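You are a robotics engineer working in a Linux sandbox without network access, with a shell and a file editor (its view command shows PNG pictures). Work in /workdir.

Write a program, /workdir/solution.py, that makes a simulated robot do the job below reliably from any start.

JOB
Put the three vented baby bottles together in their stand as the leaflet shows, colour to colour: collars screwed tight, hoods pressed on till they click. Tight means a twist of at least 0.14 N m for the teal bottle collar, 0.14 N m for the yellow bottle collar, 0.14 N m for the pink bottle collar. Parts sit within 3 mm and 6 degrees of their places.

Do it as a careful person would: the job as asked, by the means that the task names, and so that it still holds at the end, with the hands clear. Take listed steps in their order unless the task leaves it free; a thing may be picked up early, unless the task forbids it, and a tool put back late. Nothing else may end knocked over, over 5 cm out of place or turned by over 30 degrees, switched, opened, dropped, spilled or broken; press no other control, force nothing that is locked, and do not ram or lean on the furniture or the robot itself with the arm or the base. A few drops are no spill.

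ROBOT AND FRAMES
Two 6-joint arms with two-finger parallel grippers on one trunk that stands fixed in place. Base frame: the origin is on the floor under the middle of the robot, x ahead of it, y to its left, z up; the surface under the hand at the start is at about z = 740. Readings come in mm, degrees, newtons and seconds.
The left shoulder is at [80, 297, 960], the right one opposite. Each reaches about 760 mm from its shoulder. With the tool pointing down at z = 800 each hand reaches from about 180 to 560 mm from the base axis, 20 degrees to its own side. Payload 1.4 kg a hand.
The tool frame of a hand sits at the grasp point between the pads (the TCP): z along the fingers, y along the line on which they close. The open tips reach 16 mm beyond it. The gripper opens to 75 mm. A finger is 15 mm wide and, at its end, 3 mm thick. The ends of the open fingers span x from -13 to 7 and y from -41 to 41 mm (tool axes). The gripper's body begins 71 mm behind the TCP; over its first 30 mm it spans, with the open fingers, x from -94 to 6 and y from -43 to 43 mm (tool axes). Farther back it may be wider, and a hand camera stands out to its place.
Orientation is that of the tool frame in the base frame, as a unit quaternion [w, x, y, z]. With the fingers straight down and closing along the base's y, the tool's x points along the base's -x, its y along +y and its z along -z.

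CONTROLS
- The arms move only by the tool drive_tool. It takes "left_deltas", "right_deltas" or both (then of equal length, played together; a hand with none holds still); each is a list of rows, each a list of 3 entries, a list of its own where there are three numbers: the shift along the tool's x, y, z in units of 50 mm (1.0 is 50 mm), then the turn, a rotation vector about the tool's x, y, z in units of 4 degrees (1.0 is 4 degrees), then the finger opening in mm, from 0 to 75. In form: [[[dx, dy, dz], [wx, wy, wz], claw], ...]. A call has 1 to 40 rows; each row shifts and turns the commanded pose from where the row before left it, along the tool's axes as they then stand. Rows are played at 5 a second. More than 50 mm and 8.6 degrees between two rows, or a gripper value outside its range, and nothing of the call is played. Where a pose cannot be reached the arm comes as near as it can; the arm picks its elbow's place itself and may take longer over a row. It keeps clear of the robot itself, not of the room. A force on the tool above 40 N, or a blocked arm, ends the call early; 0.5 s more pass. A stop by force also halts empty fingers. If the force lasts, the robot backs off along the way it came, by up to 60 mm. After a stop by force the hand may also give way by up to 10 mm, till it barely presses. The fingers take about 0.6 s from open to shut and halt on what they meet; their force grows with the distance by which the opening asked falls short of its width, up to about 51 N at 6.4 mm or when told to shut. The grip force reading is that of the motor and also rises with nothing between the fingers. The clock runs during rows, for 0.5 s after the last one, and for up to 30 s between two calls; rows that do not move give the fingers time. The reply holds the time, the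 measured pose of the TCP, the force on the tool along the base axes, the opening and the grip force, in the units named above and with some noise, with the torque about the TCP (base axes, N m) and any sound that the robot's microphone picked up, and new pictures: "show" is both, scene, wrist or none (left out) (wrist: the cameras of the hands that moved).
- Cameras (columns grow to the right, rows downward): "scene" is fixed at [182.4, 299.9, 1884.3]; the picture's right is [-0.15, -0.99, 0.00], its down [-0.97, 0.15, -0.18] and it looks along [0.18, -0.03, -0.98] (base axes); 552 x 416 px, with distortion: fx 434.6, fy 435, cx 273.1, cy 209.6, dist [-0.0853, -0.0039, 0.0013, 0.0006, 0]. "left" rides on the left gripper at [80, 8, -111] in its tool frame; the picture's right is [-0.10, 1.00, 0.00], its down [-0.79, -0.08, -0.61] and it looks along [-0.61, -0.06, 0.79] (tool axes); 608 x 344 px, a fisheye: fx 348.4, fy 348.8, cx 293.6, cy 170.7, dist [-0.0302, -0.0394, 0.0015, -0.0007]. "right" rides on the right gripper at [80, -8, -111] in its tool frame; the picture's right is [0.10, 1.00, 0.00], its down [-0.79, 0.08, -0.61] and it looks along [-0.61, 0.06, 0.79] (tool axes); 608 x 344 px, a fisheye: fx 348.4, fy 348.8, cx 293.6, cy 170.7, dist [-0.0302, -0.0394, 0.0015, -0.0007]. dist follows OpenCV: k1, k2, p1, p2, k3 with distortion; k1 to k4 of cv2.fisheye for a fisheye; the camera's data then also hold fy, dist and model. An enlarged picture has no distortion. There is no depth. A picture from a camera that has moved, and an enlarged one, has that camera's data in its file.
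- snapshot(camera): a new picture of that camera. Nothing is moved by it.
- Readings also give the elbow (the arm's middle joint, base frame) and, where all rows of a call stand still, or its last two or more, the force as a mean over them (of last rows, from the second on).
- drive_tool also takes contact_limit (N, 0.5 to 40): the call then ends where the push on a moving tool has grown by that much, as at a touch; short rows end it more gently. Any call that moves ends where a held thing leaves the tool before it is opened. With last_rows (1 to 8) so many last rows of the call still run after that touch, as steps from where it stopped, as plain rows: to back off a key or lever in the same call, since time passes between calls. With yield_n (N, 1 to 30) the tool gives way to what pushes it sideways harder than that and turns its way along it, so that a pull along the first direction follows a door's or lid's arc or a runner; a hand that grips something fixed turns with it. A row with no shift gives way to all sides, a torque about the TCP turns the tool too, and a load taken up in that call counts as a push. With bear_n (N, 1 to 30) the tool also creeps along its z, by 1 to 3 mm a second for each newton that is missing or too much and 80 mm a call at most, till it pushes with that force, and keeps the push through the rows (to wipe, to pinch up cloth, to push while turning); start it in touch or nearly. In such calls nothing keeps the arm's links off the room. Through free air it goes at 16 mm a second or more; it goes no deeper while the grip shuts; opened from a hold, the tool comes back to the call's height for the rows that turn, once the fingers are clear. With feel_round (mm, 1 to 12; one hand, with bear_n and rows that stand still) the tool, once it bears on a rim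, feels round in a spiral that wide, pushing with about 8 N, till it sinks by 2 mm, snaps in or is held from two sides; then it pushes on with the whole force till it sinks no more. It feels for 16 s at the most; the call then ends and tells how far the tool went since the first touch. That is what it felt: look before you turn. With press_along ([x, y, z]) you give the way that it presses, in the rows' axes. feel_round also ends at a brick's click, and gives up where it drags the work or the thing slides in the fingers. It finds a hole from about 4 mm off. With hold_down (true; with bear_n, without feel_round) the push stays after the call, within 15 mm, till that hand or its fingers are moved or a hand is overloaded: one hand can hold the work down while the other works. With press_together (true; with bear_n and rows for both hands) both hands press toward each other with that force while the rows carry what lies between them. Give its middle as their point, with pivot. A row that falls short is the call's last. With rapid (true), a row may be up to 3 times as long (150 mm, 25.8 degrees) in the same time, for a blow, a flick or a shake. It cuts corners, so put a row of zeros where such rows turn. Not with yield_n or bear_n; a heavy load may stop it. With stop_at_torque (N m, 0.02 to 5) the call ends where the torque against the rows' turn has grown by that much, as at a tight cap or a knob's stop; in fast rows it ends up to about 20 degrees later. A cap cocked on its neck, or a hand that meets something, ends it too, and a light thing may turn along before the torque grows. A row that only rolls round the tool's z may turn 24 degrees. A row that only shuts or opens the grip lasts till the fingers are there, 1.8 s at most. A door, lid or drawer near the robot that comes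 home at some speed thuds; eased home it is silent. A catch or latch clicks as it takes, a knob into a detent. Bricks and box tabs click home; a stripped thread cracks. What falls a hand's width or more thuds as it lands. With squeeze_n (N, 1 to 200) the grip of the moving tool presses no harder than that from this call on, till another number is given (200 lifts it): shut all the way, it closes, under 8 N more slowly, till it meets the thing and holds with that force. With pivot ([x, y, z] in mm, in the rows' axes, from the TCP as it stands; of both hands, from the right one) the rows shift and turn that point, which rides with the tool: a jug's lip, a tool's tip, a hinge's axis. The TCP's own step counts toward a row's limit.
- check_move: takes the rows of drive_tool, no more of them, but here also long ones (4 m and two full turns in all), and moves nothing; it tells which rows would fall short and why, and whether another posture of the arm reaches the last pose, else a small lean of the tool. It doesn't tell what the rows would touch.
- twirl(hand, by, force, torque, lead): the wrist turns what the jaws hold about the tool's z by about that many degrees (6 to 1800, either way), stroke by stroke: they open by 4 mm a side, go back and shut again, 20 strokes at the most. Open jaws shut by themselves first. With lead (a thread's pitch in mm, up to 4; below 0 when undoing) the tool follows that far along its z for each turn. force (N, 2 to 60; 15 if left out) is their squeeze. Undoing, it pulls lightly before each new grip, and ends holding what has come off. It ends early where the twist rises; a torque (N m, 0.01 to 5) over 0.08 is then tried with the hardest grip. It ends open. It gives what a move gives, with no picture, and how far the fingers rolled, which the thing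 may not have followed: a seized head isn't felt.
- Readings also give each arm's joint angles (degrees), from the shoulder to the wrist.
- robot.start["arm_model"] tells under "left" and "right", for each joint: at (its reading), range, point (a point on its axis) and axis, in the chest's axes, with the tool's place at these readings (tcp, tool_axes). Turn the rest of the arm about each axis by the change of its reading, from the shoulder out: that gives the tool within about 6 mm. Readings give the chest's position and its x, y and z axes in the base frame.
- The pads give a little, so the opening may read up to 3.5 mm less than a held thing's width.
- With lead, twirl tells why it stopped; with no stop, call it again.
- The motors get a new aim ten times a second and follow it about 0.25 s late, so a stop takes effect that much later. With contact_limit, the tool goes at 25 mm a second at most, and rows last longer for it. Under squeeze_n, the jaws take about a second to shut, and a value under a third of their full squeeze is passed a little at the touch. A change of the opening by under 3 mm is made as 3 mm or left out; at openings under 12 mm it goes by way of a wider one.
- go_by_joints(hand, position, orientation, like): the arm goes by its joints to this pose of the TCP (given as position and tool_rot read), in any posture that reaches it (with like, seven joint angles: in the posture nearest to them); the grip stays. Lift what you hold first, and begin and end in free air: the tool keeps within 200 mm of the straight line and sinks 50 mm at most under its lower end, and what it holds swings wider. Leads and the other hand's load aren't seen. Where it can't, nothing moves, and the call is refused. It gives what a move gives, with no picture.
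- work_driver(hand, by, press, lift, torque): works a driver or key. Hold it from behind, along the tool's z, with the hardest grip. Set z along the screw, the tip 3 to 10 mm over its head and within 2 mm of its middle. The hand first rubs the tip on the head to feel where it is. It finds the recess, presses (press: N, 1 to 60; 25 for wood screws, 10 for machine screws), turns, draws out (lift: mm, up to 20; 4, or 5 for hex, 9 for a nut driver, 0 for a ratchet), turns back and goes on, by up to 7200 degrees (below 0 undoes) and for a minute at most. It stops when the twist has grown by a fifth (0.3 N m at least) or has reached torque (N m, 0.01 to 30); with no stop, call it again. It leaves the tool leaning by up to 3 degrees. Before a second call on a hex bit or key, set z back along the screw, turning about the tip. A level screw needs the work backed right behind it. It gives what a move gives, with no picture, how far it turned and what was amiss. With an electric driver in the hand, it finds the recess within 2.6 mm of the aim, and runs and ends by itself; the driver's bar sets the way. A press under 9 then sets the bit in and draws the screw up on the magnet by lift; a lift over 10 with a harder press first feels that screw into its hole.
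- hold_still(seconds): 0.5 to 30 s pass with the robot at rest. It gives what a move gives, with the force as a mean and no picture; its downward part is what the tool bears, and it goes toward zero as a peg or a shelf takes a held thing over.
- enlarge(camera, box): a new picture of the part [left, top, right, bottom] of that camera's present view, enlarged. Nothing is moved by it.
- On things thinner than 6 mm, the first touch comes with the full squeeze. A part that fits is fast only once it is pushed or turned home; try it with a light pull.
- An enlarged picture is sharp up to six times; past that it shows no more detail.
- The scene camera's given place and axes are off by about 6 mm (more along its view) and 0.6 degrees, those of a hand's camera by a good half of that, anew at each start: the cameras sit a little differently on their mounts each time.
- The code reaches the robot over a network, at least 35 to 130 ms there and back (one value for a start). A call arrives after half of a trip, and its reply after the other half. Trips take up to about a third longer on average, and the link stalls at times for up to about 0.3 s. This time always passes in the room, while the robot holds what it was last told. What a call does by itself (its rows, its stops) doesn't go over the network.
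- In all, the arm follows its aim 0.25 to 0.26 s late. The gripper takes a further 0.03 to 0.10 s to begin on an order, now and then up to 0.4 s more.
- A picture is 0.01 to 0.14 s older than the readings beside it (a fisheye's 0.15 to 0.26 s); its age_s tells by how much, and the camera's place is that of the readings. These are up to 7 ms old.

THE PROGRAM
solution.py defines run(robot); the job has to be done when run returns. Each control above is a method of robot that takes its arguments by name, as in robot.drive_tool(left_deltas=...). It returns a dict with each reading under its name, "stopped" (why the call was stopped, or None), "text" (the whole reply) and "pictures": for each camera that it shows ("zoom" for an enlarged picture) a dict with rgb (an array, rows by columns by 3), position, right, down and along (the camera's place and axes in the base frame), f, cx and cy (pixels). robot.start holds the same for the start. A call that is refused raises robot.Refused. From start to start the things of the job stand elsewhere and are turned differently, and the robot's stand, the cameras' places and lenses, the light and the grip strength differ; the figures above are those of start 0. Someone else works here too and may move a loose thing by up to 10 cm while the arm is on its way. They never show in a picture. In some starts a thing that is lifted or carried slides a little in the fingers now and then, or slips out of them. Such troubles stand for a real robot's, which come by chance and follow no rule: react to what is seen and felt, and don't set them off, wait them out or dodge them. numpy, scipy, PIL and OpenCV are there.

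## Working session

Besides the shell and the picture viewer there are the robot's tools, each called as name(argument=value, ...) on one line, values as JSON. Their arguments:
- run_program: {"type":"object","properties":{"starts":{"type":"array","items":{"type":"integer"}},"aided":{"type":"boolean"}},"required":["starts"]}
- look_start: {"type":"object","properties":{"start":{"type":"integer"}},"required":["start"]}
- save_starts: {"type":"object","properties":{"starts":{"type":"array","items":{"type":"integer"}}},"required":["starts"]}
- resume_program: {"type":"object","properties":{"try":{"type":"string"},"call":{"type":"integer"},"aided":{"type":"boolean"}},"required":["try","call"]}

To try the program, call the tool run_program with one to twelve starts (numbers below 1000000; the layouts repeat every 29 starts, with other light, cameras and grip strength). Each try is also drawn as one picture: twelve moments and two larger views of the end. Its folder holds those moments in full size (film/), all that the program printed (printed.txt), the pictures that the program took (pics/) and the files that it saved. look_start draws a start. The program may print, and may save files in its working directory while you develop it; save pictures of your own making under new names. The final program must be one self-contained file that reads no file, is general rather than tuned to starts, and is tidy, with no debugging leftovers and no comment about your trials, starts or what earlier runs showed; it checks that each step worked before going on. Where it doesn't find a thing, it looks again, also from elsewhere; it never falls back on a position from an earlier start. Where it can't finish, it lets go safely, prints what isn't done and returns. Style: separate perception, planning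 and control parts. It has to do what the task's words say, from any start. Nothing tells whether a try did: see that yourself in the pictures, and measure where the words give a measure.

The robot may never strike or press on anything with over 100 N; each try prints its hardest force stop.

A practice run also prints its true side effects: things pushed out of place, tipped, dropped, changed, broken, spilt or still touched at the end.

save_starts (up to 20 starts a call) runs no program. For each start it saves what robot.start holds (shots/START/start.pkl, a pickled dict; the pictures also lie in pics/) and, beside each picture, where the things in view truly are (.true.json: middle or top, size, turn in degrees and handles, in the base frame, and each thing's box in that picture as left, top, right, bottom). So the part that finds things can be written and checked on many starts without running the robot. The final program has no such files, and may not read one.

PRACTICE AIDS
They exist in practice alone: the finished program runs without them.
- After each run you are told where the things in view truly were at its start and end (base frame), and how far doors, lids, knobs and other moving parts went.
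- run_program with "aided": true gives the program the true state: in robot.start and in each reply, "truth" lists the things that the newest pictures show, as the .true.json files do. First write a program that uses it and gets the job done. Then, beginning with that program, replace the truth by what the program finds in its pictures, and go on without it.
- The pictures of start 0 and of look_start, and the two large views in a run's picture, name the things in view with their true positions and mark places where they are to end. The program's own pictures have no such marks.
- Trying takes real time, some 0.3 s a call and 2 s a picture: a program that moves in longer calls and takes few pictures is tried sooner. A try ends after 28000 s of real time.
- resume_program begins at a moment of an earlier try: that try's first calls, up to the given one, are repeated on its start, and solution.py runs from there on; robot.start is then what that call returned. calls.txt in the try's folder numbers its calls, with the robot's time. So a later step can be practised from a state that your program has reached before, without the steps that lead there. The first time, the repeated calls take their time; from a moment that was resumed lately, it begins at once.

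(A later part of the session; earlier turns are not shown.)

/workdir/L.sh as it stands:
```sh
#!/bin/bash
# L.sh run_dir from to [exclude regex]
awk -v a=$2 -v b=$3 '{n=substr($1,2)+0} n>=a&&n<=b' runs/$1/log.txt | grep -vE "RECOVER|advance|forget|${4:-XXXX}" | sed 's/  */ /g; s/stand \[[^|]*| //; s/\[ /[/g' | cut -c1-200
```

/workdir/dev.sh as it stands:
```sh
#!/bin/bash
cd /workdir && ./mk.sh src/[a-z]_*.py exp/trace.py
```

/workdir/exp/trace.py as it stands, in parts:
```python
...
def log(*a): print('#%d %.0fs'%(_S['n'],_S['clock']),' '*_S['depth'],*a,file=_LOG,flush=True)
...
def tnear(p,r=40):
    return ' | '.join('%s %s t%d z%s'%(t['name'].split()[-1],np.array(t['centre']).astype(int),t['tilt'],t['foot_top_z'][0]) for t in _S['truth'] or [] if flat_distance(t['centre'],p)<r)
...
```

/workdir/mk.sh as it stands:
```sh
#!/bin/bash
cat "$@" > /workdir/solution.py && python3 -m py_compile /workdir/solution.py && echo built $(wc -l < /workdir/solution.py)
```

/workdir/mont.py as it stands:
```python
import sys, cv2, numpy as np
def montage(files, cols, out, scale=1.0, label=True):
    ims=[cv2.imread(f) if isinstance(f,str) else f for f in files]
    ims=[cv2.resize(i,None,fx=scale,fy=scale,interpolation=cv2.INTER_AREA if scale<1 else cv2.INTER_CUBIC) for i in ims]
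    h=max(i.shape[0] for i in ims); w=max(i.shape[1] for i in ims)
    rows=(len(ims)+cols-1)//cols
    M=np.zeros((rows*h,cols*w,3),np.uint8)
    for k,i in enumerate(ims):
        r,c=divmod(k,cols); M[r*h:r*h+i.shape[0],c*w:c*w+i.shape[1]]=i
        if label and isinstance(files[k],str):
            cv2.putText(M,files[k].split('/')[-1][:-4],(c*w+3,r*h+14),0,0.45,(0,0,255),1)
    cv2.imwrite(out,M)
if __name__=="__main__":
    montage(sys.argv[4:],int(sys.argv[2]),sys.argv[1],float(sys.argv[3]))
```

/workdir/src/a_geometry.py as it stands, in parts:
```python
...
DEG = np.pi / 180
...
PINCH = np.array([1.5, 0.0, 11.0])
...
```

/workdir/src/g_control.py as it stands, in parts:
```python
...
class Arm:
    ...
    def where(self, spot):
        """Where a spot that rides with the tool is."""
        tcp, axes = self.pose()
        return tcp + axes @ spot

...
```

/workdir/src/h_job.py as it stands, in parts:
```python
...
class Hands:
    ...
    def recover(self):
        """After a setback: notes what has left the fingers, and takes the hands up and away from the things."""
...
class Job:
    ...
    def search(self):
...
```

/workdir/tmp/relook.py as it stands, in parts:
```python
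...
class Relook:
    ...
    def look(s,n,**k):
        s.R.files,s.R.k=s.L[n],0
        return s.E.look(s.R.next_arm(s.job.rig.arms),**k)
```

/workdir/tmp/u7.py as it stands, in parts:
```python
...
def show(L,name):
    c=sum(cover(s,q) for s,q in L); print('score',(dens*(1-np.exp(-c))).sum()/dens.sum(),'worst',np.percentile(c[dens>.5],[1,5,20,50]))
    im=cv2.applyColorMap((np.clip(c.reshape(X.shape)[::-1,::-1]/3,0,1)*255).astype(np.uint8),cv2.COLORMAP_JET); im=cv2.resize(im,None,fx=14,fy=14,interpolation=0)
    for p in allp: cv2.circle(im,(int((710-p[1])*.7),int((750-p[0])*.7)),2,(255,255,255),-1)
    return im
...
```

resume_program(try="053_start21", call=487, aided=true)

```text
start 21: the program ran to its end; ended at 1710 s after 298 calls; force stops 0; side effects: none; picture: runs/056_start21/film.png
truly, at the start (base frame, mm): bottle stand middle [538.0, 178.0, 756.0], turned -91.0 degrees; teal vented bottle middle [453.0, 485.0, 794.0], turned -63.0 degrees; vent tube middle [582.0, 532.0, 798.0], turned 29.0 degrees; latex teat middle [365.0, 43.0, 760.0], turned 27.0 degrees; yellow vented bottle middle [361.0, 143.0, 794.0], turned -25.0 degrees; vent tube middle [705.0, 506.0, 783.0], turned -23.0 degrees; latex teat middle [496.0, -94.0, 760.0], turned -40.0 degrees; pink vented bottle middle [400.0, 269.0, 794.0], turned 96.0 degrees; vent tube middle [445.0, 132.0, 783.0], turned -79.0 degrees; latex teat middle [491.0, -16.0, 760.0], turned -150.0 degrees; teal bottle collar middle [686.0, 44.0, 750.0], turned 13.0 degrees; teal teat hood middle [682.0, 133.0, 762.0], turned 153.0 degrees; yellow bottle collar middle [354.0, -147.0, 750.0], turned 139.0 degrees; yellow teat hood middle [765.0, -197.0, 762.0], turned 47.0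 degrees; pink bottle collar middle [447.0, -164.0, 750.0], turned -89.0 degrees; pink teat hood middle [619.0, -75.0, 762.0], turned 128.0 degrees
truly, at the end (base frame, mm): bottle stand middle [538.0, 178.0, 756.0], turned -91.0 degrees; teal vented bottle middle [540.0, 258.0, 802.0], turned -158.0 degrees; vent tube middle [538.0, 179.0, 827.0], turned -75.0 degrees; yellow vented bottle middle [537.0, 178.0, 802.0], turned -109.0 degrees; vent tube middle [538.0, 97.0, 827.0], turned -108.0 degrees; pink vented bottle middle [537.0, 97.0, 802.0], turned -4.0 degrees; vent tube middle [540.0, 258.0, 827.0], turned -131.0 degrees; teal bottle collar middle [540.0, 258.0, 855.0], turned 175.0 degrees; teal teat hood middle [540.0, 258.0, 881.0], turned 162.0 degrees; yellow bottle collar middle [537.0, 178.0, 855.0], turned -51.0 degrees; yellow teat hood middle [537.0, 178.0, 881.0], turned 72.0 degrees; pink bottle collar middle [537.0, 97.0, 855.0], turned 92.0 degrees; pink teat hood middle [537.0, 97.0, 881.0], turned 145.0 degrees
Trying again: the teal hood is not to be seen in front of the hand.
All three bottles are put together.
```

```bash
cd /workdir && ./L.sh 054_start26 630 665 "held q|sight" | head -24; echo; ./L.sh 055_start25 573 665 "held q|sight|onseat.*FAILED" | head -60; echo; ./L.sh 056_start21 487 510 "sight" | head -14;  grep -A12 "PICK.*yellow hood" runs/056_start21/log.txt | cut -c1-170 | head -16
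```

```text
#630 0s PICK Move(3 right teal hood@[251.3 -248. 740.1] lean28 )
#630 0s ROUTE crowded 302.2 600.0 0.0 at 5
#634 1389s DOUBT teal hood@[251.3 -248. 740.1]
#636 1396s note teal hood@[281.4 -242.1 739.9] (1.0,)
#636 1396s DOUBT teal hood@[251.3 -248. 740.1]
#638 1403s FORGOT teal hood@[251.3 -248. 740.1] in review merit 0.5
#638 1403s >>> Trying again: the teal hood is not where it was.
#641 1407s PICK Move(2 right teal hood@[282. -242.6 739.9] lean28 )
#648 1425s settle x1 step mm [0. 0.4 -0.4]
#649 1425s reloc hood q0.50 n137 ray/side/up [2.7 0.4 0.1] elbow 152 UNUSED
#651 1428s gap 49.6 crept [-0. 0.3 0. ]
#652 1430s INSERT right teal well@[403.3 123.6 739.5]
#659 1444s settle x1 step mm [0.6 8.4 0.6]
#662 1447s lowered True F [-4.1 -5.4 1.2]

#573 0s CHECK_STAND
#573 0s SEARCH [teal capped]
#577 1217s note teal capped@[437.8 268. 765.9] ax[-57.3 -0.7 0.1] (np.float64(0.7024596871977502),)
#579 1226s searched; missing []
#579 1226s PICK Move(22 right teal capped@[437.9 267.4 765.4] ax[-57.3 -0.7 0.1] lean64 teal capped@[350. 60. 740.])
#587 1249s settle x1 step mm [0.1 -0.5 -0.7]
#588 1249s reloc capped q0.68 n279 ray/side/up [-0.2 -0.6 -0.4] elbow 59 
#590 1253s gap 49.0 crept [0.2 0.1 -0. ]
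#591 1255s PUT_DOWN right teal capped@[350. 60. 740.]
#598 1273s note teal capped@[351.3 61.9 740. ] (3,)
#598 1273s PICK Move(0 left teal capped@[351.3 61.9 740. ] lean15 )
#608 1301s settle x3 step mm [-0.1 0.7 0. ]
#609 1301s reloc capped q0.79 n274 ray/side/up [0. -0.6 0.3] elbow 104 
#611 1304s gap 49.0 crept [-0.2 0.1 -0.1]
#612 1306s TIGHTEN left
#621 1329s orbit 5 off [-0.6 -0.5 -0. ] M 0.24 F [2.4 -0.1 -0.3]
#622 1331s orbit 5 off [-0.2 0.6 0.1] M 0.31 F [3.2 -1.8 0.1]
#623 1333s orbit 5 off [-0.6 0. 0.1] M 0.25 F [2.7 -0.1 -0.4]
#624 1335s orbit 5 off [1.2 0.9 0.4] M 0.46 F [1.3 -1. 0.2]
#625 1337s orbit 5 off [2.8 0.1 1. ] M 1.07 F [4.3 -3.3 0.8]
#629 1349s INSERT left teal well@[492.5 270.5 739.7]
#636 1363s settle x1 step mm [-0.5 8.6 -0.7]
#640 1369s lowered True F [2.4 0.6 1.4]
#643 1373s onseat teal capped q0.79 n172 d [-0.6 0.4 0.9] ax [0.2 0.2] 
#643 1373s truth: bottle [486 280 802] t0 z748.0 | tube [487 280 827] t0 z784.0 | teat [486 280 878] t0 z858.0 | collar [486 280 855] t0 z844.0
#643 1373s PICK Move(2 left teal hood@[582.6 -5. 740. ] lean34 )
#650 1389s settle x1 step mm [0.1 -0.3 -0.2]
#651 1389s reloc hood q0.66 n140 ray/side/up [1.1 -0.2 -0.4] elbow 53 
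#653 1392s gap 49.4 crept [0. 0. -0.1]
#654 1394s INSERT left teal well@[492.5 270.4 739.7]
#661 1409s settle x1 step mm [0.2 8.6 -0. ]
#664 1411s lowered True F [-2.2 -0.2 1.2]

#487 0s PICK Move(23 right teal collar@[689.9 43.2 740.2] lean56 teal collar@[430. 0. 740.])
#502 1078s settle x8 step mm [0.1 2.8 2.6]
#503 1078s reloc collar q0.72 n157 ray/side/up [-0.9 1. 0.5] elbow 39 
#504 1081s settle x1 step mm [0.2 2.1 -0.8]
#506 1084s gap 48.1 crept [0.1 0. 0.2]
#507 1086s PUT_DOWN right teal collar@[430. 0. 740.]
#725 1575s  PICK Move(17 right yellow hood@[ 770.7 -196.7  740. ] lean58 yellow hood@[430.   0. 740.])
#737 1610s   settle x5 step mm [ 1.  -0.5  0.8]
#738 1610s   reloc hood q0.88 n132 ray/side/up [-2.3  0.3  0.8] elbow 39 
#740 1615s   settle x2 step mm [-0.4  2.5 -2.6]
#742 1618s   gap 47.7 crept [3.4 0.6 5.3]
#743 1620s  PUT_DOWN right yellow hood@[430.   0. 740.]
#745 1626s   held q [33 89 91 89 66] d [-3.4  0.4 -1.6] ang 1.4 
#750 1636s   note yellow hood@[430.4   0.2 740. ] (3,)
#750 1636s  == advance hood cpu 44
#750 1636s  PICK Move(1 left yellow hood@[430.4   0.2 740. ] lean22 )
#758 1660s   settle x1 step mm [-0.6 -0.7 -0.3]
#759 1660s   reloc hood q0.88 n138 ray/side/up [ 0.5  0.  -0.1] elbow 91 
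#761 1663s   gap 49.6 crept [ 0.1 -0.   0.1]
#762 1665s  INSERT left yellow well@[540.7 175.5 740.1]
#766 1673s   sight hood lean 22 est [ 0.5 -0.6 49.6] tilt [ 0.7 -0.6] ERR [-0.  -0.2 -0.9] truetilt 0 q82
#768 1676s   sight hood lean 22 est [ 2.7  0.4 12.1] tilt [-0.3 -0.4] ERR [ 1.2  0.1 -1.4] truetilt 1 q87
```

```bash
cd /workdir && cat > exp/options.py <<'EOF'
RESUMES={1373:'053_start26/ck0630'}
STOP_AT='hood'
_co=Job.carry_out
def _co2(s):
    A=s.rig.arms; show=lambda t:log(t,[(a.side,a.q/DEG,a.where(PINCH)) for a in A.values()])
    show('before'); s.hands.recover(); show('after'); s.eyes.look(); log(tnear([255,-255,0],80))
    _co(s)
Job.carry_out=_co2
EOF
./dev.sh
```

```text
built 2556
```

resume_program(try="053_start26", call=630, aided=true)

```text
start 26: the program ran to its end; ended at 1392 s after 13 calls; force stops 0; side effects: none; picture: runs/057_start26/film.png
truly, at the start (base frame, mm): bottle stand middle [329.0, 124.0, 756.0], turned 173.0 degrees; teal vented bottle middle [255.0, 389.0, 794.0], turned -132.0 degrees; vent tube middle [563.0, 457.0, 783.0], turned 161.0 degrees; latex teat middle [250.0, -129.0, 760.0], turned -89.0 degrees; yellow vented bottle middle [250.0, 523.0, 794.0], turned 159.0 degrees; vent tube middle [516.0, 298.0, 783.0], turned -4.0 degrees; latex teat middle [271.0, 8.0, 760.0], turned -64.0 degrees; pink vented bottle middle [348.0, 254.0, 794.0], turned -49.0 degrees; vent tube middle [440.0, 231.0, 783.0], turned -161.0 degrees; latex teat middle [519.0, 75.0, 760.0], turned 15.0 degrees; teal bottle collar middle [453.0, -55.0, 750.0], turned -150.0 degrees; teal teat hood middle [257.0, -258.0, 762.0], turned -94.0 degrees; yellow bottle collar middle [383.0, -247.0, 750.0],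 turned 27.0 degrees; yellow teat hood middle [477.0, -316.0, 762.0], turned 85.0 degrees; pink bottle collar middle [560.0, -158.0, 750.0], turned -50.0 degrees; pink teat hood middle [540.0, 159.0, 762.0], turned -13.0 degrees
truly, at the end (base frame, mm): bottle stand middle [329.0, 124.0, 756.0], turned 173.0 degrees; teal vented bottle middle [409.0, 114.0, 802.0], turned 175.0 degrees; vent tube middle [251.0, 134.0, 827.0], turned 32.0 degrees; latex teat middle [409.0, 114.0, 878.0], turned -105.0 degrees; yellow vented bottle middle [329.0, 124.0, 802.0], turned 54.0 degrees; vent tube middle [330.0, 124.0, 827.0], turned -74.0 degrees; latex teat middle [250.0, 134.0, 878.0], turned -145.0 degrees; pink vented bottle middle [250.0, 133.0, 802.0], turned -103.0 degrees; vent tube middle [409.0, 114.0, 827.0], turned 116.0 degrees; latex teat middle [330.0, 124.0, 878.0], turned -20.0 degrees; teal bottle collar middle [409.0, 114.0, 855.0], turned -19.0 degrees; teal teat hood middle [257.0, -258.0, 762.0], turned -94.0 degrees; yellow bottle collar middle [329.0, 124.0, 855.0], turned 160.0 degrees; yellow teat hood middle [477.0, -316.0, 762.0], turned 85.0 degrees; pink bottle collar middle [250.0, 133.0, 855.0], turned 121.0 degrees; pink teat hood middle [540.0, 159.0, 762.0], turned -13.0 degrees
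Not done: teal hood, yellow hood, pink hood.
```

```bash
cd /workdir && cut -c1-330 runs/057_start26/log.txt; : > exp/options.py
```

```text
#630 0s  before [('left', array([-69.7,  63.9,  57.3,  24.1,   9. ,  19.3]), array([ 256.1, -249.9,  759.8])), ('right', array([-12.1, -34.9, 130. ,  69.7,   0.1,   0.1]), array([ 188.4, -319.1,  956.7]))]
#630 0s  RECOVER
#632 1375s   [drive_tool] ['left hand out of reach, approached as far as the arm can: row 1 (row 1: the arm would meet the other arm; short by 11.0 mm and 1.0 degrees)']
#637 1391s  after [('left', array([ 64.7, -35.5, 129.7,  70. ,  -0.1,  -0.2]), array([124.9, 433.6, 963. ])), ('right', array([-11.8, -47.2, 117.9,  83. ,  -0.4,   0.1]), array([ 157.3, -311. , 1026. ]))]
#643 1391s  hood [ 257 -258  762] t0 z740.0
#643 1391s  == advance hood cpu 1
#643 1391s  >>> Not done: teal hood, yellow hood, pink hood.
```

```bash
cd /workdir && : > exp/options.py && ./dev.sh && rm -rf src_058 && cp -r src src_058 && df -h /workdir | tail -1 && du -sh runs
```

```text
built 2556
/dev/vda        252G   11G   72G  13% /
7.8G	runs
```

run_program(starts=[624,657,668,698,728,758,789,830])

```text
start 624: the program ran to its end; ended at 1351 s after 670 calls; force stops 0; side effects: none; picture: runs/058_start624/film.png
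truly, at the start (base frame, mm): bottle stand middle [440.0, 174.0, 756.0], turned -1.0 degrees; teal vented bottle middle [247.0, 332.0, 794.0], turned -114.0 degrees; vent tube middle [439.0, 510.0, 783.0], turned 39.0 degrees; latex teat middle [221.0, 64.0, 760.0], turned 53.0 degrees; yellow vented bottle middle [254.0, 444.0, 794.0], turned 22.0 degrees; vent tube middle [549.0, 452.0, 783.0], turned 44.0 degrees; latex teat middle [400.0, -267.0, 760.0], turned 134.0 degrees; pink vented bottle middle [338.0, 298.0, 794.0], turned 175.0 degrees; vent tube middle [564.0, 376.0, 783.0], turned 18.0 degrees; latex teat middle [322.0, -112.0, 760.0], turned 59.0 degrees; teal bottle collar middle [365.0, 29.0, 750.0], turned 45.0 degrees; teal teat hood middle [263.0, 139.0, 762.0], turned -173.0 degrees; yellow bottle collar middle [456.0, 14.0, 750.0], turned -162.0 degrees; yellow teat hood middle [493.0, -155.0, 762.0], turned 59.0 degrees; pink bottle collar middle [511.0, -75.0, 750.0], turned 96.0 degrees; pink teat hood middle [640.0, -224.0, 762.0], turned 27.0 degrees
truly, at the end (base frame, mm): bottle stand middle [440.0, 174.0, 756.0], turned -1.0 degrees; teal vented bottle middle [359.0, 175.0, 802.0], turned 124.0 degrees; vent tube middle [359.0, 176.0, 827.0], turned -101.0 degrees; yellow vented bottle middle [440.0, 174.0, 802.0], turned -110.0 degrees; vent tube middle [440.0, 173.0, 827.0], turned -42.0 degrees; latex teat middle [359.0, 176.0, 878.0], turned 110.0 degrees; pink vented bottle middle [520.0, 173.0, 802.0], turned 125.0 degrees; vent tube middle [520.0, 173.0, 827.0], turned -43.0 degrees; latex teat middle [520.0, 174.0, 878.0], turned 55.0 degrees; teal bottle collar middle [359.0, 175.0, 855.0], turned -166.0 degrees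; teal teat hood middle [359.0, 175.0, 881.0], turned -124.0 degrees; yellow bottle collar middle [440.0, 174.0, 855.0], turned -21.0 degrees; yellow teat hood middle [440.0, 174.0, 881.0], turned 88.0 degrees; pink bottle collar middle [520.0, 173.0, 855.0], turned -80.0 degrees; pink teat hood middle [520.0, 173.0, 881.0], turned 89.0 degrees; vent drying holder middle [470.0, 370.0, 781.0], turned -90.0 degrees
All three bottles are put together.

start 657: the program ran to its end; ended at 1671 s after 798 calls; force stops 0; side effects: none; picture: runs/058_start657/film.png
truly, at the start (base frame, mm): bottle stand middle [553.0, 74.0, 756.0], turned -80.0 degrees; teal vented bottle middle [706.0, 360.0, 794.0], turned -5.0 degrees; vent tube middle [378.0, 180.0, 783.0], turned -26.0 degrees; latex teat middle [618.0, -160.0, 760.0], turned 158.0 degrees; yellow vented bottle middle [448.0, 257.0, 794.0], turned 90.0 degrees; vent tube middle [470.0, 364.0, 783.0], turned 64.0 degrees; latex teat middle [368.0, -37.0, 760.0], turned 13.0 degrees; pink vented bottle middle [677.0, -21.0, 794.0], turned -100.0 degrees; vent tube middle [541.0, 443.0, 783.0], turned 36.0 degrees; latex teat middle [433.0, -415.0, 760.0], turned -60.0 degrees; teal bottle collar middle [502.0, -247.0, 750.0], turned -167.0 degrees; teal teat hood middle [532.0, -124.0, 762.0], turned 25.0 degrees; yellow bottle collar middle [447.0, -162.0, 750.0], turned -63.0 degrees; yellow teat hood middle [686.0, -268.0, 762.0], turned -160.0 degrees; pink bottle collar middle [525.0, -324.0, 750.0], turned 93.0 degrees; pink teat hood middle [357.0, -190.0, 762.0], turned -38.0 degrees
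truly, at the end (base frame, mm): bottle stand middle [553.0, 74.0, 756.0], turned -80.0 degrees; teal vented bottle middle [538.0, 152.0, 802.0], turned -101.0 degrees; vent tube middle [567.0, -5.0, 827.0], turned -92.0 degrees; latex teat middle [538.0, 152.0, 878.0], turned 134.0 degrees; yellow vented bottle middle [552.0, 73.0, 802.0], turned 0.0 degrees; vent tube middle [538.0, 152.0, 827.0], turned -14.0 degrees; latex teat middle [567.0, -5.0, 878.0], turned -52.0 degrees; pink vented bottle middle [566.0, -5.0, 802.0], turned -134.0 degrees; vent tube middle [552.0, 73.0, 827.0], turned -80.0 degrees; latex teat middle [552.0, 73.0, 878.0], turned -91.0 degrees; teal bottle collar middle [538.0, 152.0, 855.0], turned 16.0 degrees; teal teat hood middle [538.0, 152.0, 881.0], turned 32.0 degrees; yellow bottle collar middle [552.0, 73.0, 855.0], turned 57.0 degrees; yellow teat hood middle [552.0, 73.0, 881.0], turned -143.0 degrees; pink bottle collar middle [566.0, -5.0, 855.0], turned -115.0 degrees; pink teat hood middle [566.0, -5.0, 881.0], turned -51.0 degrees
All three bottles are put together.

start 668: the program ran to its end; ended at 1647 s after 783 calls; force stops 0; side effects: none; picture: runs/058_start668/film.png
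truly, at the start (base frame, mm): bottle stand middle [420.0, 99.0, 756.0], turned -90.0 degrees; teal vented bottle middle [270.0, 411.0, 794.0], turned 73.0 degrees; vent tube middle [239.0, 213.0, 783.0], turned -145.0 degrees; latex teat middle [189.0, -92.0, 760.0], turned 125.0 degrees; yellow vented bottle middle [534.0, 137.0, 794.0], turned -63.0 degrees; vent tube middle [262.0, 341.0, 783.0], turned -13.0 degrees; latex teat middle [539.0, -253.0, 760.0], turned -170.0 degrees; pink vented bottle middle [363.0, 427.0, 794.0], turned -89.0 degrees; vent tube middle [491.0, 500.0, 783.0], turned -174.0 degrees; latex teat middle [225.0, 103.0, 760.0], turned 77.0 degrees; teal bottle collar middle [296.0, -234.0, 750.0], turned -119.0 degrees; teal teat hood middle [558.0, -140.0, 762.0], turned 178.0 degrees; yellow bottle collar middle [281.0, -26.0, 750.0], turned -59.0 degrees; yellow teat hood middle [484.0, -387.0, 762.0], turned 41.0 degrees; pink bottle collar middle [319.0, -361.0, 750.0], turned 34.0 degrees; pink teat hood middle [528.0, 2.0, 762.0], turned 87.0 degrees
truly, at the end (base frame, mm): bottle stand middle [419.0, 99.0, 756.0], turned -90.0 degrees; teal vented bottle middle [421.0, 180.0, 802.0], turned 21.0 degrees; vent tube middle [421.0, 179.0, 827.0], turned -159.0 degrees; latex teat middle [418.0, 99.0, 878.0], turned 65.0 degrees; yellow vented bottle middle [419.0, 99.0, 802.0], turned -146.0 degrees; vent tube middle [419.0, 20.0, 827.0], turned 175.0 degrees; latex teat middle [419.0, 20.0, 878.0], turned 157.0 degrees; pink vented bottle middle [418.0, 20.0, 802.0], turned 152.0 degrees; vent tube middle [419.0, 99.0, 827.0], turned 145.0 degrees; latex teat middle [420.0, 179.0, 878.0], turned 79.0 degrees; teal bottle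 collar middle [421.0, 180.0, 855.0], turned -7.0 degrees; teal teat hood middle [421.0, 180.0, 881.0], turned -139.0 degrees; yellow bottle collar middle [419.0, 99.0, 855.0], turned 54.0 degrees; yellow teat hood middle [419.0, 99.0, 881.0], turned 114.0 degrees; pink bottle collar middle [418.0, 20.0, 855.0], turned -113.0 degrees; pink teat hood middle [418.0, 20.0, 881.0], turned 63.0 degrees
Trying again: the fingers missed the vent and stopped 1 mm apart.
Trying again: the vent is not where it was.
Trying again: the vent is not where it was.
All three bottles are put together.

start 698: the program ran to its end; ended at 1454 s after 712 calls; force stops 0; side effects: none; picture: runs/058_start698/film.png
truly, at the start (base frame, mm): bottle stand middle [483.0, 249.0, 756.0], turned -94.0 degrees; teal vented bottle middle [452.0, 462.0, 794.0], turned -39.0 degrees; vent tube middle [541.0, 517.0, 783.0], turned 170.0 degrees; latex teat middle [670.0, 71.0, 760.0], turned -135.0 degrees; yellow vented bottle middle [331.0, 459.0, 794.0], turned -174.0 degrees; vent tube middle [573.0, 646.0, 783.0], turned 140.0 degrees; latex teat middle [353.0, 130.0, 760.0], turned -18.0 degrees; pink vented bottle middle [377.0, 355.0, 794.0], turned -26.0 degrees; vent tube middle [498.0, 663.0, 783.0], turned 60.0 degrees; latex teat middle [451.0, 49.0, 760.0], turned 174.0 degrees; teal bottle collar middle [631.0, -112.0, 750.0], turned -41.0 degrees; teal teat hood middle [326.0, -215.0, 762.0], turned 124.0 degrees; yellow bottle collar middle [599.0, 229.0, 750.0], turned -112.0 degrees; yellow teat hood middle [459.0, -40.0, 762.0], turned 81.0 degrees; pink bottle collar middle [306.0, 222.0, 750.0], turned -14.0 degrees; pink teat hood middle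 [556.0, -241.0, 762.0], turned 33.0 degrees
truly, at the end (base frame, mm): bottle stand middle [482.0, 250.0, 756.0], turned -94.0 degrees; teal vented bottle middle [487.0, 330.0, 802.0], turned -115.0 degrees; vent tube middle [483.0, 249.0, 827.0], turned 94.0 degrees; yellow vented bottle middle [482.0, 249.0, 802.0], turned 43.0 degrees; vent tube middle [478.0, 170.0, 827.0], turned 45.0 degrees; pink vented bottle middle [478.0, 170.0, 802.0], turned -134.0 degrees; vent tube middle [487.0, 330.0, 827.0], turned -41.0 degrees; latex teat middle [487.0, 330.0, 878.0], turned 128.0 degrees; teal bottle collar middle [487.0, 330.0, 855.0], turned -165.0 degrees; teal teat hood middle [487.0, 330.0, 881.0], turned -176.0 degrees; yellow bottle collar middle [482.0, 249.0, 855.0], turned -40.0 degrees; yellow teat hood middle [482.0, 249.0, 881.0], turned 109.0 degrees; pink bottle collar middle [478.0, 170.0, 854.0], turned 104.0 degrees; pink teat hood middle [478.0, 170.0, 881.0], turned 74.0 degrees
All three bottles are put together.

start 728: the program ran to its end; ended at 1660 s after 805 calls; force stops 0; side effects: none; picture: runs/058_start728/film.png
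truly, at the start (base frame, mm): bottle stand middle [526.0, 250.0, 756.0], turned 7.0 degrees; teal vented bottle middle [405.0, 580.0, 794.0], turned 39.0 degrees; vent tube middle [664.0, 530.0, 783.0], turned 73.0 degrees; latex teat middle [299.0, 253.0, 760.0], turned -137.0 degrees; yellow vented bottle middle [371.0, 368.0, 794.0], turned -172.0 degrees; vent tube middle [347.0, 499.0, 783.0], turned 93.0 degrees; latex teat middle [397.0, -17.0, 760.0], turned -46.0 degrees; pink vented bottle middle [441.0, 490.0, 794.0], turned -77.0 degrees; vent tube middle [620.0, 595.0, 783.0], turned -148.0 degrees; teal bottle collar middle [677.0, -173.0, 750.0], turned 3.0 degrees; teal teat hood middle [591.0, 21.0, 762.0], turned 137.0 degrees; yellow bottle collar middle [377.0, 89.0, 750.0], turned 53.0 degrees; yellow teat hood middle [594.0, -224.0, 762.0], turned 42.0 degrees; pink bottle collar middle [654.0, 126.0, 750.0], turned -163.0 degrees; pink teat hood middle [488.0, -187.0, 762.0], turned 136.0 degrees; vent drying holder middle [570.0, 470.0, 781.0], turned -90.0 degrees
truly, at the end (base frame, mm): bottle stand middle [526.0, 250.0, 756.0], turned 6.0 degrees; teal vented bottle middle [446.0, 241.0, 802.0], turned -55.0 degrees; vent tube middle [446.0, 242.0, 827.0], turned -11.0 degrees; latex teat middle [446.0, 242.0, 878.0], turned -175.0 degrees; yellow vented bottle middle [526.0, 250.0, 802.0], turned 129.0 degrees; vent tube middle [604.0, 260.0, 827.0], turned 5.0 degrees; latex teat middle [604.0, 259.0, 878.0], turned -56.0 degrees; pink vented bottle middle [604.0, 259.0, 802.0], turned -152.0 degrees; vent tube middle [526.0, 250.0, 827.0], turned 127.0 degrees; latex teat middle [526.0, 251.0, 878.0], turned 25.0 degrees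; teal bottle collar middle [446.0, 241.0, 855.0], turned -175.0 degrees; teal teat hood middle [446.0, 241.0, 881.0], turned 155.0 degrees; yellow bottle collar middle [526.0, 250.0, 855.0], turned -154.0 degrees; yellow teat hood middle [526.0, 250.0, 881.0], turned 117.0 degrees; pink bottle collar middle [604.0, 259.0, 855.0], turned -22.0 degrees; pink teat hood middle [604.0, 259.0, 881.0], turned 174.0 degrees
All three bottles are put together.

start 758: the program ran to its end; ended at 1444 s after 701 calls; force stops 0; side effects: none; picture: runs/058_start758/film.png
truly, at the start (base frame, mm): bottle stand middle [450.0, 233.0, 756.0], turned -86.0 degrees; teal vented bottle middle [237.0, 334.0, 794.0], turned 165.0 degrees; vent tube middle [472.0, 607.0, 783.0], turned -99.0 degrees; latex teat middle [336.0, -79.0, 760.0], turned -41.0 degrees; yellow vented bottle middle [338.0, 156.0, 794.0], turned 126.0 degrees; vent tube middle [614.0, 495.0, 783.0], turned -170.0 degrees; latex teat middle [479.0, 1.0, 760.0], turned -46.0 degrees; pink vented bottle middle [393.0, 417.0, 794.0], turned -35.0 degrees; vent tube middle [547.0, 286.0, 783.0], turned 129.0 degrees; latex teat middle [397.0, 2.0, 760.0], turned -61.0 degrees; teal bottle collar middle [257.0, 93.0, 750.0], turned 175.0 degrees; teal teat hood middle [587.0, -76.0, 762.0], turned 87.0 degrees; yellow bottle collar middle [247.0, 175.0, 750.0], turned 33.0 degrees; yellow teat hood middle [538.0, -262.0, 762.0], turned -143.0 degrees; pink bottle collar middle [551.0, 83.0, 750.0], turned 167.0 degrees; pink teat hood middle [565.0, 213.0, 762.0], turned -76.0 degrees
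truly, at the end (base frame, mm): bottle stand middle [450.0, 233.0, 756.0], turned -86.0 degrees; teal vented bottle middle [444.0, 312.0, 802.0], turned 162.0 degrees; vent tube middle [445.0, 312.0, 827.0], turned 134.0 degrees; yellow vented bottle middle [450.0, 233.0, 802.0], turned -177.0 degrees; vent tube middle [450.0, 233.0, 827.0], turned 134.0 degrees; pink vented bottle middle [456.0, 153.0, 802.0], turned -140.0 degrees; vent tube middle [456.0, 152.0, 827.0], turned 38.0 degrees; teal bottle collar middle [444.0, 312.0, 855.0], turned 23.0 degrees; teal teat hood middle [444.0, 312.0, 881.0], turned 116.0 degrees; yellow bottle collar middle [450.0, 233.0, 854.0], turned -89.0 degrees; yellow teat hood middle [450.0, 233.0, 881.0], turned -103.0 degrees; pink bottle collar middle [456.0, 153.0, 855.0], turned -120.0 degrees; pink teat hood middle [456.0, 153.0, 881.0], turned -51.0 degrees; vent drying holder middle [493.0, 494.0, 781.0], turned -88.0 degrees
Trying again: stopped in row 6 (left hand): the held thing left the tool; the commanded pose is now the measured one.
All three bottles are put together.

start 789: the program ran to its end; ended at 1567 s after 716 calls; force stops 0; side effects: none; picture: runs/058_start789/film.png
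truly, at the start (base frame, mm): bottle stand middle [334.0, 43.0, 756.0], turned -96.0 degrees; teal vented bottle middle [318.0, 252.0, 794.0], turned 128.0 degrees; vent tube middle [557.0, 259.0, 783.0], turned -14.0 degrees; latex teat middle [318.0, -253.0, 760.0], turned -5.0 degrees; yellow vented bottle middle [332.0, 352.0, 794.0], turned 96.0 degrees; vent tube middle [375.0, 474.0, 783.0], turned -129.0 degrees; latex teat middle [525.0, -222.0, 760.0], turned 70.0 degrees; pink vented bottle middle [460.0, 233.0, 794.0], turned -101.0 degrees; vent tube middle [618.0, 408.0, 783.0], turned -70.0 degrees; latex teat middle [748.0, -180.0, 760.0], turned -108.0 degrees; teal bottle collar middle [526.0, -84.0, 750.0], turned -22.0 degrees; teal teat hood middle [296.0, -189.0, 762.0], turned -95.0 degrees; yellow bottle collar middle [647.0, -135.0, 750.0], turned 162.0 degrees; yellow teat hood middle [472.0, 37.0, 762.0], turned 179.0 degrees; pink bottle collar middle [425.0, -164.0, 750.0], turned 173.0 degrees; pink teat hood middle [431.0, -292.0, 762.0], turned 166.0 degrees
truly, at the end (base frame, mm): bottle stand middle [333.0, 43.0, 756.0], turned -97.0 degrees; teal vented bottle middle [342.0, 123.0, 802.0], turned 16.0 degrees; vent tube middle [333.0, 44.0, 827.0], turned -114.0 degrees; latex teat middle [333.0, 44.0, 878.0], turned 5.0 degrees; yellow vented bottle middle [333.0, 44.0, 802.0], turned -30.0 degrees; vent tube middle [343.0, 123.0, 827.0], turned 105.0 degrees; pink vented bottle middle [323.0, -37.0, 802.0], turned 145.0 degrees; vent tube middle [323.0, -37.0, 827.0], turned 164.0 degrees; latex teat middle [323.0, -37.0, 878.0], turned -176.0 degrees; teal bottle collar middle [342.0, 123.0, 855.0], turned 132.0 degrees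; teal teat hood middle [342.0, 123.0, 881.0], turned -73.0 degrees; yellow bottle collar middle [333.0, 44.0, 855.0], turned -39.0 degrees; yellow teat hood middle [333.0, 44.0, 881.0], turned 168.0 degrees; pink bottle collar middle [323.0, -37.0, 855.0], turned -28.0 degrees; pink teat hood middle [323.0, -37.0, 881.0], turned -125.0 degrees; vent drying holder middle [520.0, 420.0, 781.0], turned -90.0 degrees
Trying again: the teal hood is not to be seen in front of the hand.
All three bottles are put together.

start 830: the program ran to its end; ended at 2114 s after 1017 calls; force stops 0; side effects: none; picture: runs/058_start830/film.png
truly, at the start (base frame, mm): bottle stand middle [626.0, 160.0, 756.0], turned -84.0 degrees; teal vented bottle middle [454.0, 459.0, 794.0], turned 58.0 degrees; vent tube middle [479.0, 303.0, 783.0], turned 139.0 degrees; latex teat middle [412.0, -36.0, 760.0], turned 118.0 degrees; yellow vented bottle middle [391.0, 272.0, 794.0], turned 117.0 degrees; vent tube middle [481.0, 235.0, 783.0], turned 85.0 degrees; latex teat middle [519.0, 8.0, 760.0], turned 24.0 degrees; pink vented bottle middle [500.0, 376.0, 794.0], turned -2.0 degrees; vent tube middle [479.0, 598.0, 783.0], turned -130.0 degrees; latex teat middle [395.0, 145.0, 760.0], turned -105.0 degrees; teal bottle collar middle [413.0, -152.0, 750.0], turned 29.0 degrees; teal teat hood middle [565.0, -75.0, 762.0], turned 174.0 degrees; yellow bottle collar middle [485.0, 170.0, 750.0], turned -174.0 degrees; yellow teat hood middle [658.0, -36.0, 762.0], turned -155.0 degrees; pink bottle collar middle [750.0, -184.0, 750.0], turned -128.0 degrees; pink teat hood middle [418.0, -277.0, 762.0], turned 31.0 degrees
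truly, at the end (base frame, mm): bottle stand middle [625.0, 161.0, 756.0], turned -84.0 degrees; teal vented bottle middle [616.0, 240.0, 802.0], turned -70.0 degrees; vent tube middle [616.0, 241.0, 827.0], turned 41.0 degrees; yellow vented bottle middle [624.0, 161.0, 802.0], turned 47.0 degrees; vent tube middle [632.0, 81.0, 827.0], turned -142.0 degrees; pink vented bottle middle [632.0, 81.0, 802.0], turned -112.0 degrees; vent tube middle [625.0, 161.0, 827.0], turned 136.0 degrees; teal bottle collar middle [616.0, 240.0, 855.0], turned 167.0 degrees; teal teat hood middle [616.0, 240.0, 881.0], turned -156.0 degrees; yellow bottle collar middle [624.0, 161.0, 855.0], turned -46.0 degrees; yellow teat hood middle [624.0, 161.0, 881.0], turned -105.0 degrees; pink bottle collar middle [632.0, 81.0, 855.0], turned 41.0 degrees; pink teat hood middle [632.0, 81.0, 881.0], turned 85.0 degrees
Trying again: the fingers missed the vent and stopped 23 mm apart.
Trying again: the vent is not where it was.
Trying again: the vent is not where it was.
Trying again: stopped in row 14 (right hand): the held thing left the tool; the commanded pose is now the measured one.
Trying again: the pink collar is not to be seen in front of the hand.
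Trying again: a place is out of reach.
All three bottles are put together.
```

```bash
cd /workdir; for s in 624 657 668 698 728 758 789 830; do echo -n "$s: "; awk '/TIGHTEN/{if(l)printf "%s | ",l; l="";t=1;next} /INSERT|PUT_DOWN|RECOVER/{t=0} t&&/orbit 5/{for(i=1;i<=NF;i++) if($i=="M") l=l" "$(i+1)} END{print l}' runs/058_start$s/log.txt; done; grep -n ">>>" runs/058_start{668,758,830}/log.txt | cut -c1-150; grep -c "ROUTE crowded" runs/058_*/log.txt
```

```text
624:  0.08 0.02 0.06 0.28 0.87 |  0.20 0.27 0.06 0.29 0.58 |  0.20 0.27 0.33 0.33 0.51 0.67
657:  0.24 0.23 0.29 0.36 0.73 |  0.16 0.25 0.31 0.26 0.57 |  0.19 0.21 0.27 0.30 0.75
668:  0.18 0.25 0.24 0.11 0.55 |  0.15 0.27 0.25 0.28 0.43 0.80 |  0.21 0.27 0.27 0.07 0.37 0.82
698:  0.16 0.18 0.23 0.27 0.42 0.45 0.52 0.85 |  0.22 0.10 0.11 0.08 0.16 0.55 |  0.15 0.28 0.28 0.29 0.54 0.84
728:  0.19 0.13 0.22 0.25 0.37 0.51 0.39 0.54 0.68 |  0.16 0.11 0.34 0.28 0.62 |  0.13 0.25 0.29 0.26 0.48 0.48 0.69
758:  0.20 0.33 0.26 0.30 0.89 |  0.04 0.25 0.33 0.10 0.10 0.16 0.75 |  0.19 0.19 0.28 0.22 0.43 0.52 0.58
789:  0.15 0.19 0.24 0.25 0.74 |  0.06 0.10 0.27 0.27 0.46 0.63 |  0.19 0.19 0.26 0.25 0.52 0.81
830:  0.05 0.07 0.28 0.54 0.64 |  0.19 0.06 0.20 0.25 0.73 |  0.10 0.22 0.08 0.29 0.40 0.60
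runs/058_start668/log.txt:53:#122 246s  >>> Trying again: the fingers missed the vent and stopped 1 mm apart.
runs/058_start668/log.txt:59:#129 258s  >>> Trying again: the vent is not where it was.
runs/058_start668/log.txt:116:#222 463s  >>> Trying again: the vent is not where it was.
runs/058_start668/log.txt:411:#783 1646s  >>> All three bottles are put together.
runs/058_start758/log.txt:205:#378 757s  >>> Trying again: stopped in row 6 (left hand): the held thing left the tool; the commanded pose is now the m
runs/058_start758/log.txt:380:#701 1444s  >>> All three bottles are put together.
runs/058_start830/log.txt:97:#181 371s  >>> Trying again: the fingers missed the vent and stopped 23 mm apart.
runs/058_start830/log.txt:104:#190 389s  >>> Trying again: the vent is not where it was.
runs/058_start830/log.txt:123:#222 459s  >>> Trying again: the vent is not where it was.
runs/058_start830/log.txt:361:#646 1330s  >>> Trying again: stopped in row 14 (right hand): the held thing left the tool; the commanded pose is now th
runs/058_start830/log.txt:372:#659 1365s  >>> Trying again: the pink collar is not to be seen in front of the hand.
runs/058_start830/log.txt:494:#909 1896s  >>> Trying again: a place is out of reach.
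runs/058_start830/log.txt:540:#1017 2114s  >>> All three bottles are put together.
runs/058_start624/log.txt:0
runs/058_start657/log.txt:0
runs/058_start668/log.txt:0
runs/058_start698/log.txt:0
runs/058_start728/log.txt:0
runs/058_start758/log.txt:0
runs/058_start789/log.txt:0
runs/058_start830/log.txt:0
```

```bash
cd /workdir && grep -l "crack" runs/0[45]*/log.txt; ./L.sh 058_start668 108 132 "held q|sight"; ./L.sh 058_start668 212 226 "held q|sight"; echo; ./L.sh 058_start830 168 226 "held q|sight"; ./L.sh 058_start830 632 680 "sight"; ./L.sh 058_start830 890 925 "sight"
```

```text
#109 221s lowered True F [0.1 -0.5 5.4]
#112 227s onseat teal bottle q0.86 n140 d [-0.5 -0.2 1.2] ax [-0. 0.2] 
#112 227s truth: 
#112 227s PICK Move(0 left vent@[490.8 509.5 740. ] lean22 )
#119 241s settle x1 step mm [0.7 -1.1 0.3]
#120 241s reloc vent q0.73 n162 ray/side/up [-2.2 -0.4 -0.1] elbow 83 
#122 246s >>> Trying again: the fingers missed the vent and stopped 1 mm apart.
#125 250s PICK Move(0 left vent@[490.5 509.4 740.1] lean22 )
#127 254s DOUBT vent@[490.5 509.4 740.1]
#129 258s FORGOT vent@[490.5 509.4 740.1] in review merit 0.5
#129 258s >>> Trying again: the vent is not where it was.
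#132 263s SEARCH [vent]
#215 439s note vent@[370.5 -58.5 743.8] ax[-0. -56. 11.9] (3,)
#215 439s PICK Move(5 right vent@[370.5 -58.5 743.8] ax[-0. -56. 11.9] lean40 )
#218 451s DOUBT vent@[370.5 -58.5 743.8] ax[-0. -56. 11.9]
#220 455s locate yellow bottle q0.62 n46 d [0.8 -3.4 0. ] 
#220 455s onseat vent q0.65 n26 d [0.2 -0.4 -1.6] ax [1.3 -0.1] FAILED
#220 455s DOUBT vent@[370.5 -58.5 743.8] ax[-0. -56. 11.9]
#222 463s onseat vent q0.88 n17 d [0.9 -0.1 0.5] ax [2.6 -1.4] FAILED
#222 463s DOUBT vent@[370.5 -58.5 743.8] ax[-0. -56. 11.9]
#222 463s FORGOT vent@[370.5 -58.5 743.8] ax[-0. -56. 11.9] in inspect merit 0.5
#222 463s >>> Trying again: the vent is not where it was.
#225 471s SEARCH [vent]

#169 348s locate teal bottle q0.63 n46 d [0.2 0.4 0.1] 
#169 348s onseat vent q0.80 n70 d [-0.5 -0.1 -0.1] ax [-0.3 0.4] 
#169 348s truth: 
#169 348s PICK Move(6 left vent@[486.8 231.4 740. ] lean45 )
#176 361s settle x1 step mm [1.5 1.2 -0.6]
#177 361s reloc vent q0.83 n174 ray/side/up [2.2 -1.2 -0.6] elbow 132 
#179 366s settle x2 step mm [0.7 -2.6 -2.1]
#181 371s >>> Trying again: the fingers missed the vent and stopped 23 mm apart.
#184 375s PICK Move(6 left vent@[486.8 231.4 739.9] lean45 )
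#186 379s DOUBT vent@[486.8 231.4 739.9]
#188 383s DOUBT vent@[486.7 231.2 739.9]
#190 389s FORGOT vent@[486.7 231.2 739.9] in review merit 0.5
#190 389s >>> Trying again: the vent is not where it was.
#193 394s SEARCH [vent]
#195 397s note vent@[503.6 216.7 742.6] ax[-45.1 32.7 13.4] (0.7689548134803772,)
#195 397s onseat vent q0.38 n44 d [-0.4 -0.8 -1.4] ax [-1.1 -3.5] FAILED
#197 403s searched; missing []
#197 403s PICK Move(25 left vent@[504. 217.6 741.2] ax[-45.1 32.7 13.4] lean-30 vent@[370. 20. 740.])
#202 414s locate vent q0.78 n102 d [-2.6 1.5 -2.4] ax [-44.1 32.5] 
#207 426s settle x4 step mm [0.4 1.2 1.1]
#208 426s reloc vent q0.70 n135 ray/side/up [2.1 -0.8 -0.2] elbow 139 
#210 430s gap 13.0 crept [0. -0. 0.1]
#211 433s PUT_DOWN left vent@[370. 20. 740.]
#218 449s note vent@[370.3 20.3 740. ] (3,)
#218 449s PICK Move(14 left vent@[370.3 20.3 740. ] lean45 )
#220 455s DOUBT vent@[370.3 20.3 740. ]
#222 459s FORGOT vent@[370.3 20.3 740. ] in review merit 0.5
#222 459s >>> Trying again: the vent is not where it was.
#225 464s SEARCH [vent]
#638 1312s settle x1 step mm [-0.5 -1.3 0.3]
#639 1312s reloc collar q0.77 n102 ray/side/up [1.3 -0.5 3.4] elbow 42 
#642 1320s settle x3 step mm [-1.4 -1.1 2.6]
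#644 1323s gap 40.6 crept [2.1 0.5 2. ]
#645 1326s PUT_DOWN right pink collar@[430. 60. 740.]
#646 1330s [drive_tool] ['stopped in row 14 (right hand): the held thing left the tool; the commanded pose is now the measured one']
#646 1330s >>> Trying again: stopped in row 14 (right hand): the held thing left the tool; the commanded pose is now the measured one.
#649 1335s SEARCH [pink collar]
#651 1340s note pink collar@[557.9 0.7 739.9] (0.9014084339141846,)
#651 1340s onseat pink collar q0.00 n0 d [0. 0. 0.] ax [0. 0.] FAILED
#653 1347s searched; missing []
#653 1347s PICK Move(18 left pink collar@[558.5 1. 739.9] lean40 )
#659 1365s FORGOT pink collar@[558.4 0.9 739.9] in review merit 0.5
#659 1365s note pink collar@[548.6 87.3 740. ] (0.9009901285171509,)
#659 1365s locate pink collar q0.05 n111 d [-4.5 -7.2 0.2] FAILED
#659 1365s >>> Trying again: the pink collar is not to be seen in front of the hand.
#662 1370s SEARCH [pink collar]
#664 1374s searched; missing []
#664 1374s PICK Move(18 left pink collar@[548.3 87.1 740.1] lean40 )
#672 1391s settle x2 step mm [1.2 -0.2 -1.3]
#673 1391s reloc collar q0.76 n156 ray/side/up [0. 0.6 0. ] elbow 98 
#675 1394s gap 48.7 crept [0.2 -0. 0. ]
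#676 1396s INSERT left pink well@[639.9 76.4 739.8]
#893 1858s note yellow hood@[430.7 1.9 740. ] (3,)
#893 1858s PICK Move(8 left yellow hood@[430.7 1.9 740. ] lean34 )
#903 1886s settle x3 step mm [-1. 0.1 1.5]
#904 1886s reloc hood q0.96 n137 ray/side/up [0.5 -0.7 -0.6] elbow 111 
#906 1889s gap 49.4 crept [0.2 -0.3 0.1]
#907 1892s INSERT left yellow well@[630.1 156.9 740.1]
#909 1896s >>> Trying again: a place is out of reach.
#911 1900s PUT_DOWN left yellow hood@[430. -60. 740.]
#918 1914s note yellow hood@[430.7 -59.7 740. ] (3,)
#918 1914s PICK Move(8 left yellow hood@[430.7 -59.7 740. ] lean34 )
```

```bash
cd /workdir && python3 mont.py tmp/m.png 2 1.0 runs/058_start668/v0117.jpg runs/058_start668/v0120.jpg runs/058_start668/v0127.jpg runs/058_start668/v0129.jpg runs/058_start830/v0177.jpg runs/058_start830/v0186.jpg runs/058_start830/v0639.jpg runs/058_start830/v0220.jpg; python3 - <<'EOF'
import glob,re,collections
G=collections.defaultdict(list)
for f in glob.glob('/workdir/runs/05[3-8]*/log.txt')+glob.glob('/workdir/runs/04[5-7]*/log.txt'):
    kind=None
    for l in open(f):
        m=re.search(r'PICK Move\(\d+ \w+ (?:teal |pink |yellow )?(\w+)@',l)
        if m: kind=m[1]
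        m=re.search(r' gap ([\d.]+) crept',l)
        if m and kind: G[kind].append(float(m[1])); kind=None
for k,v in G.items(): v.sort(); print(k,len(v),v[:8],v[len(v)//2],v[-4:])
EOF
./L.sh 058_start668 132 300 "held q|sight|onseat|settle" | head -40
```

```text
bottle 98 [50.5, 50.6, 50.6, 50.6, 50.6, 50.6, 50.6, 50.6] 51.0 [51.3, 51.3, 51.3, 52.5]
vent 104 [7.0, 12.4, 12.4, 12.5, 12.5, 12.5, 12.5, 12.5] 12.9 [13.0, 13.0, 13.1, 13.2]
teat 107 [23.0, 23.3, 23.5, 23.6, 23.7, 23.8, 23.9, 23.9] 25.2 [28.8, 30.4, 31.6, 34.3]
collar 112 [40.6, 48.1, 48.3, 48.3, 48.3, 48.4, 48.4, 48.4] 48.8 [49.0, 49.0, 49.0, 49.2]
capped 100 [48.2, 48.3, 48.3, 48.3, 48.4, 48.4, 48.4, 48.4] 48.8 [49.1, 49.1, 49.1, 49.2]
hood 106 [47.7, 49.1, 49.2, 49.2, 49.2, 49.3, 49.3, 49.3] 49.7 [50.0, 50.0, 50.0, 50.2]
#132 263s SEARCH [vent]
#134 265s note vent@[480.9 488.8 742.1] ax[23.3 50.4 14.1] (0.7369951605796814,)
#136 272s searched; missing []
#136 272s PICK Move(2 left vent@[262.4 348.1 740. ] lean34 )
#144 286s reloc vent q0.84 n180 ray/side/up [0.2 -0.4 -0.1] elbow 149 
#146 291s gap 12.5 crept [-0.1 -0. 0.1]
#147 294s INSERT left pink well@[423.7 27.1 739.9]
#160 321s lowered True F [-2. 1.3 -0.6]
#163 326s truth: 
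#163 326s PICK Move(1 left vent@[240.6 219.4 740. ] lean8 )
#173 344s reloc vent q0.73 n153 ray/side/up [-1.1 0.4 -0.6] elbow 143 
#175 349s gap 12.5 crept [0.4 0.1 0.2]
#176 351s INSERT left teal well@[423.2 187.4 739.8]
#193 384s lowered True F [-3.3 1.3 1.6]
#196 389s truth: 
#196 389s PICK Move(32 left vent@[481.1 488.2 740.2] ax[23.3 50.4 14.1] lean97 vent@[370. -57.5 743.8] ax[-0. -56. 11.9])
#201 408s locate vent q0.76 n110 d [3.5 -0.6 -1.5] ax [20.6 51.2] 
#205 416s reloc vent q0.69 n164 ray/side/up [-2.1 1. 0.7] elbow 102 
#207 419s gap 12.9 crept [0. 0.1 -0.2]
#208 422s PUT_DOWN left vent@[370. -57.5 743.8] ax[-0. -56. 11.9]
#215 439s note vent@[370.5 -58.5 743.8] ax[-0. -56. 11.9] (3,)
#215 439s PICK Move(5 right vent@[370.5 -58.5 743.8] ax[-0. -56. 11.9] lean40 )
#218 451s DOUBT vent@[370.5 -58.5 743.8] ax[-0. -56. 11.9]
#220 455s locate yellow bottle q0.62 n46 d [0.8 -3.4 0. ] 
#220 455s DOUBT vent@[370.5 -58.5 743.8] ax[-0. -56. 11.9]
#222 463s DOUBT vent@[370.5 -58.5 743.8] ax[-0. -56. 11.9]
#222 463s FORGOT vent@[370.5 -58.5 743.8] ax[-0. -56. 11.9] in inspect merit 0.5
#222 463s >>> Trying again: the vent is not where it was.
#225 471s SEARCH [vent]
#227 474s note vent@[369.7 -52.8 744.1] ax[6.6 -55.8 11.5] (0.7567764520645142,)
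#229 481s searched; missing []
#229 481s PICK Move(4 right vent@[370.7 -53.3 742.1] ax[6.6 -55.8 11.5] lean40 )
#237 498s reloc vent q0.67 n183 ray/side/up [-0.3 -1.1 -0.6] elbow 113 
#239 501s gap 12.9 crept [0.1 0. -0.1]
#240 504s INSERT right yellow well@[423.1 107.4 740.1]
#252 529s locate yellow bottle q0.62 n121 d [-0.8 -2.3 0.8] 
#252 529s lowered True F [-2.6 -0.9 0.7]
#255 534s truth: 
#255 534s PICK Move(0 right teat@[544.5 -243.7 740.1] lean22 )
#262 546s reloc teat q0.81 n140 ray/side/up [0.8 1.1 -0.5] elbow 82 
```

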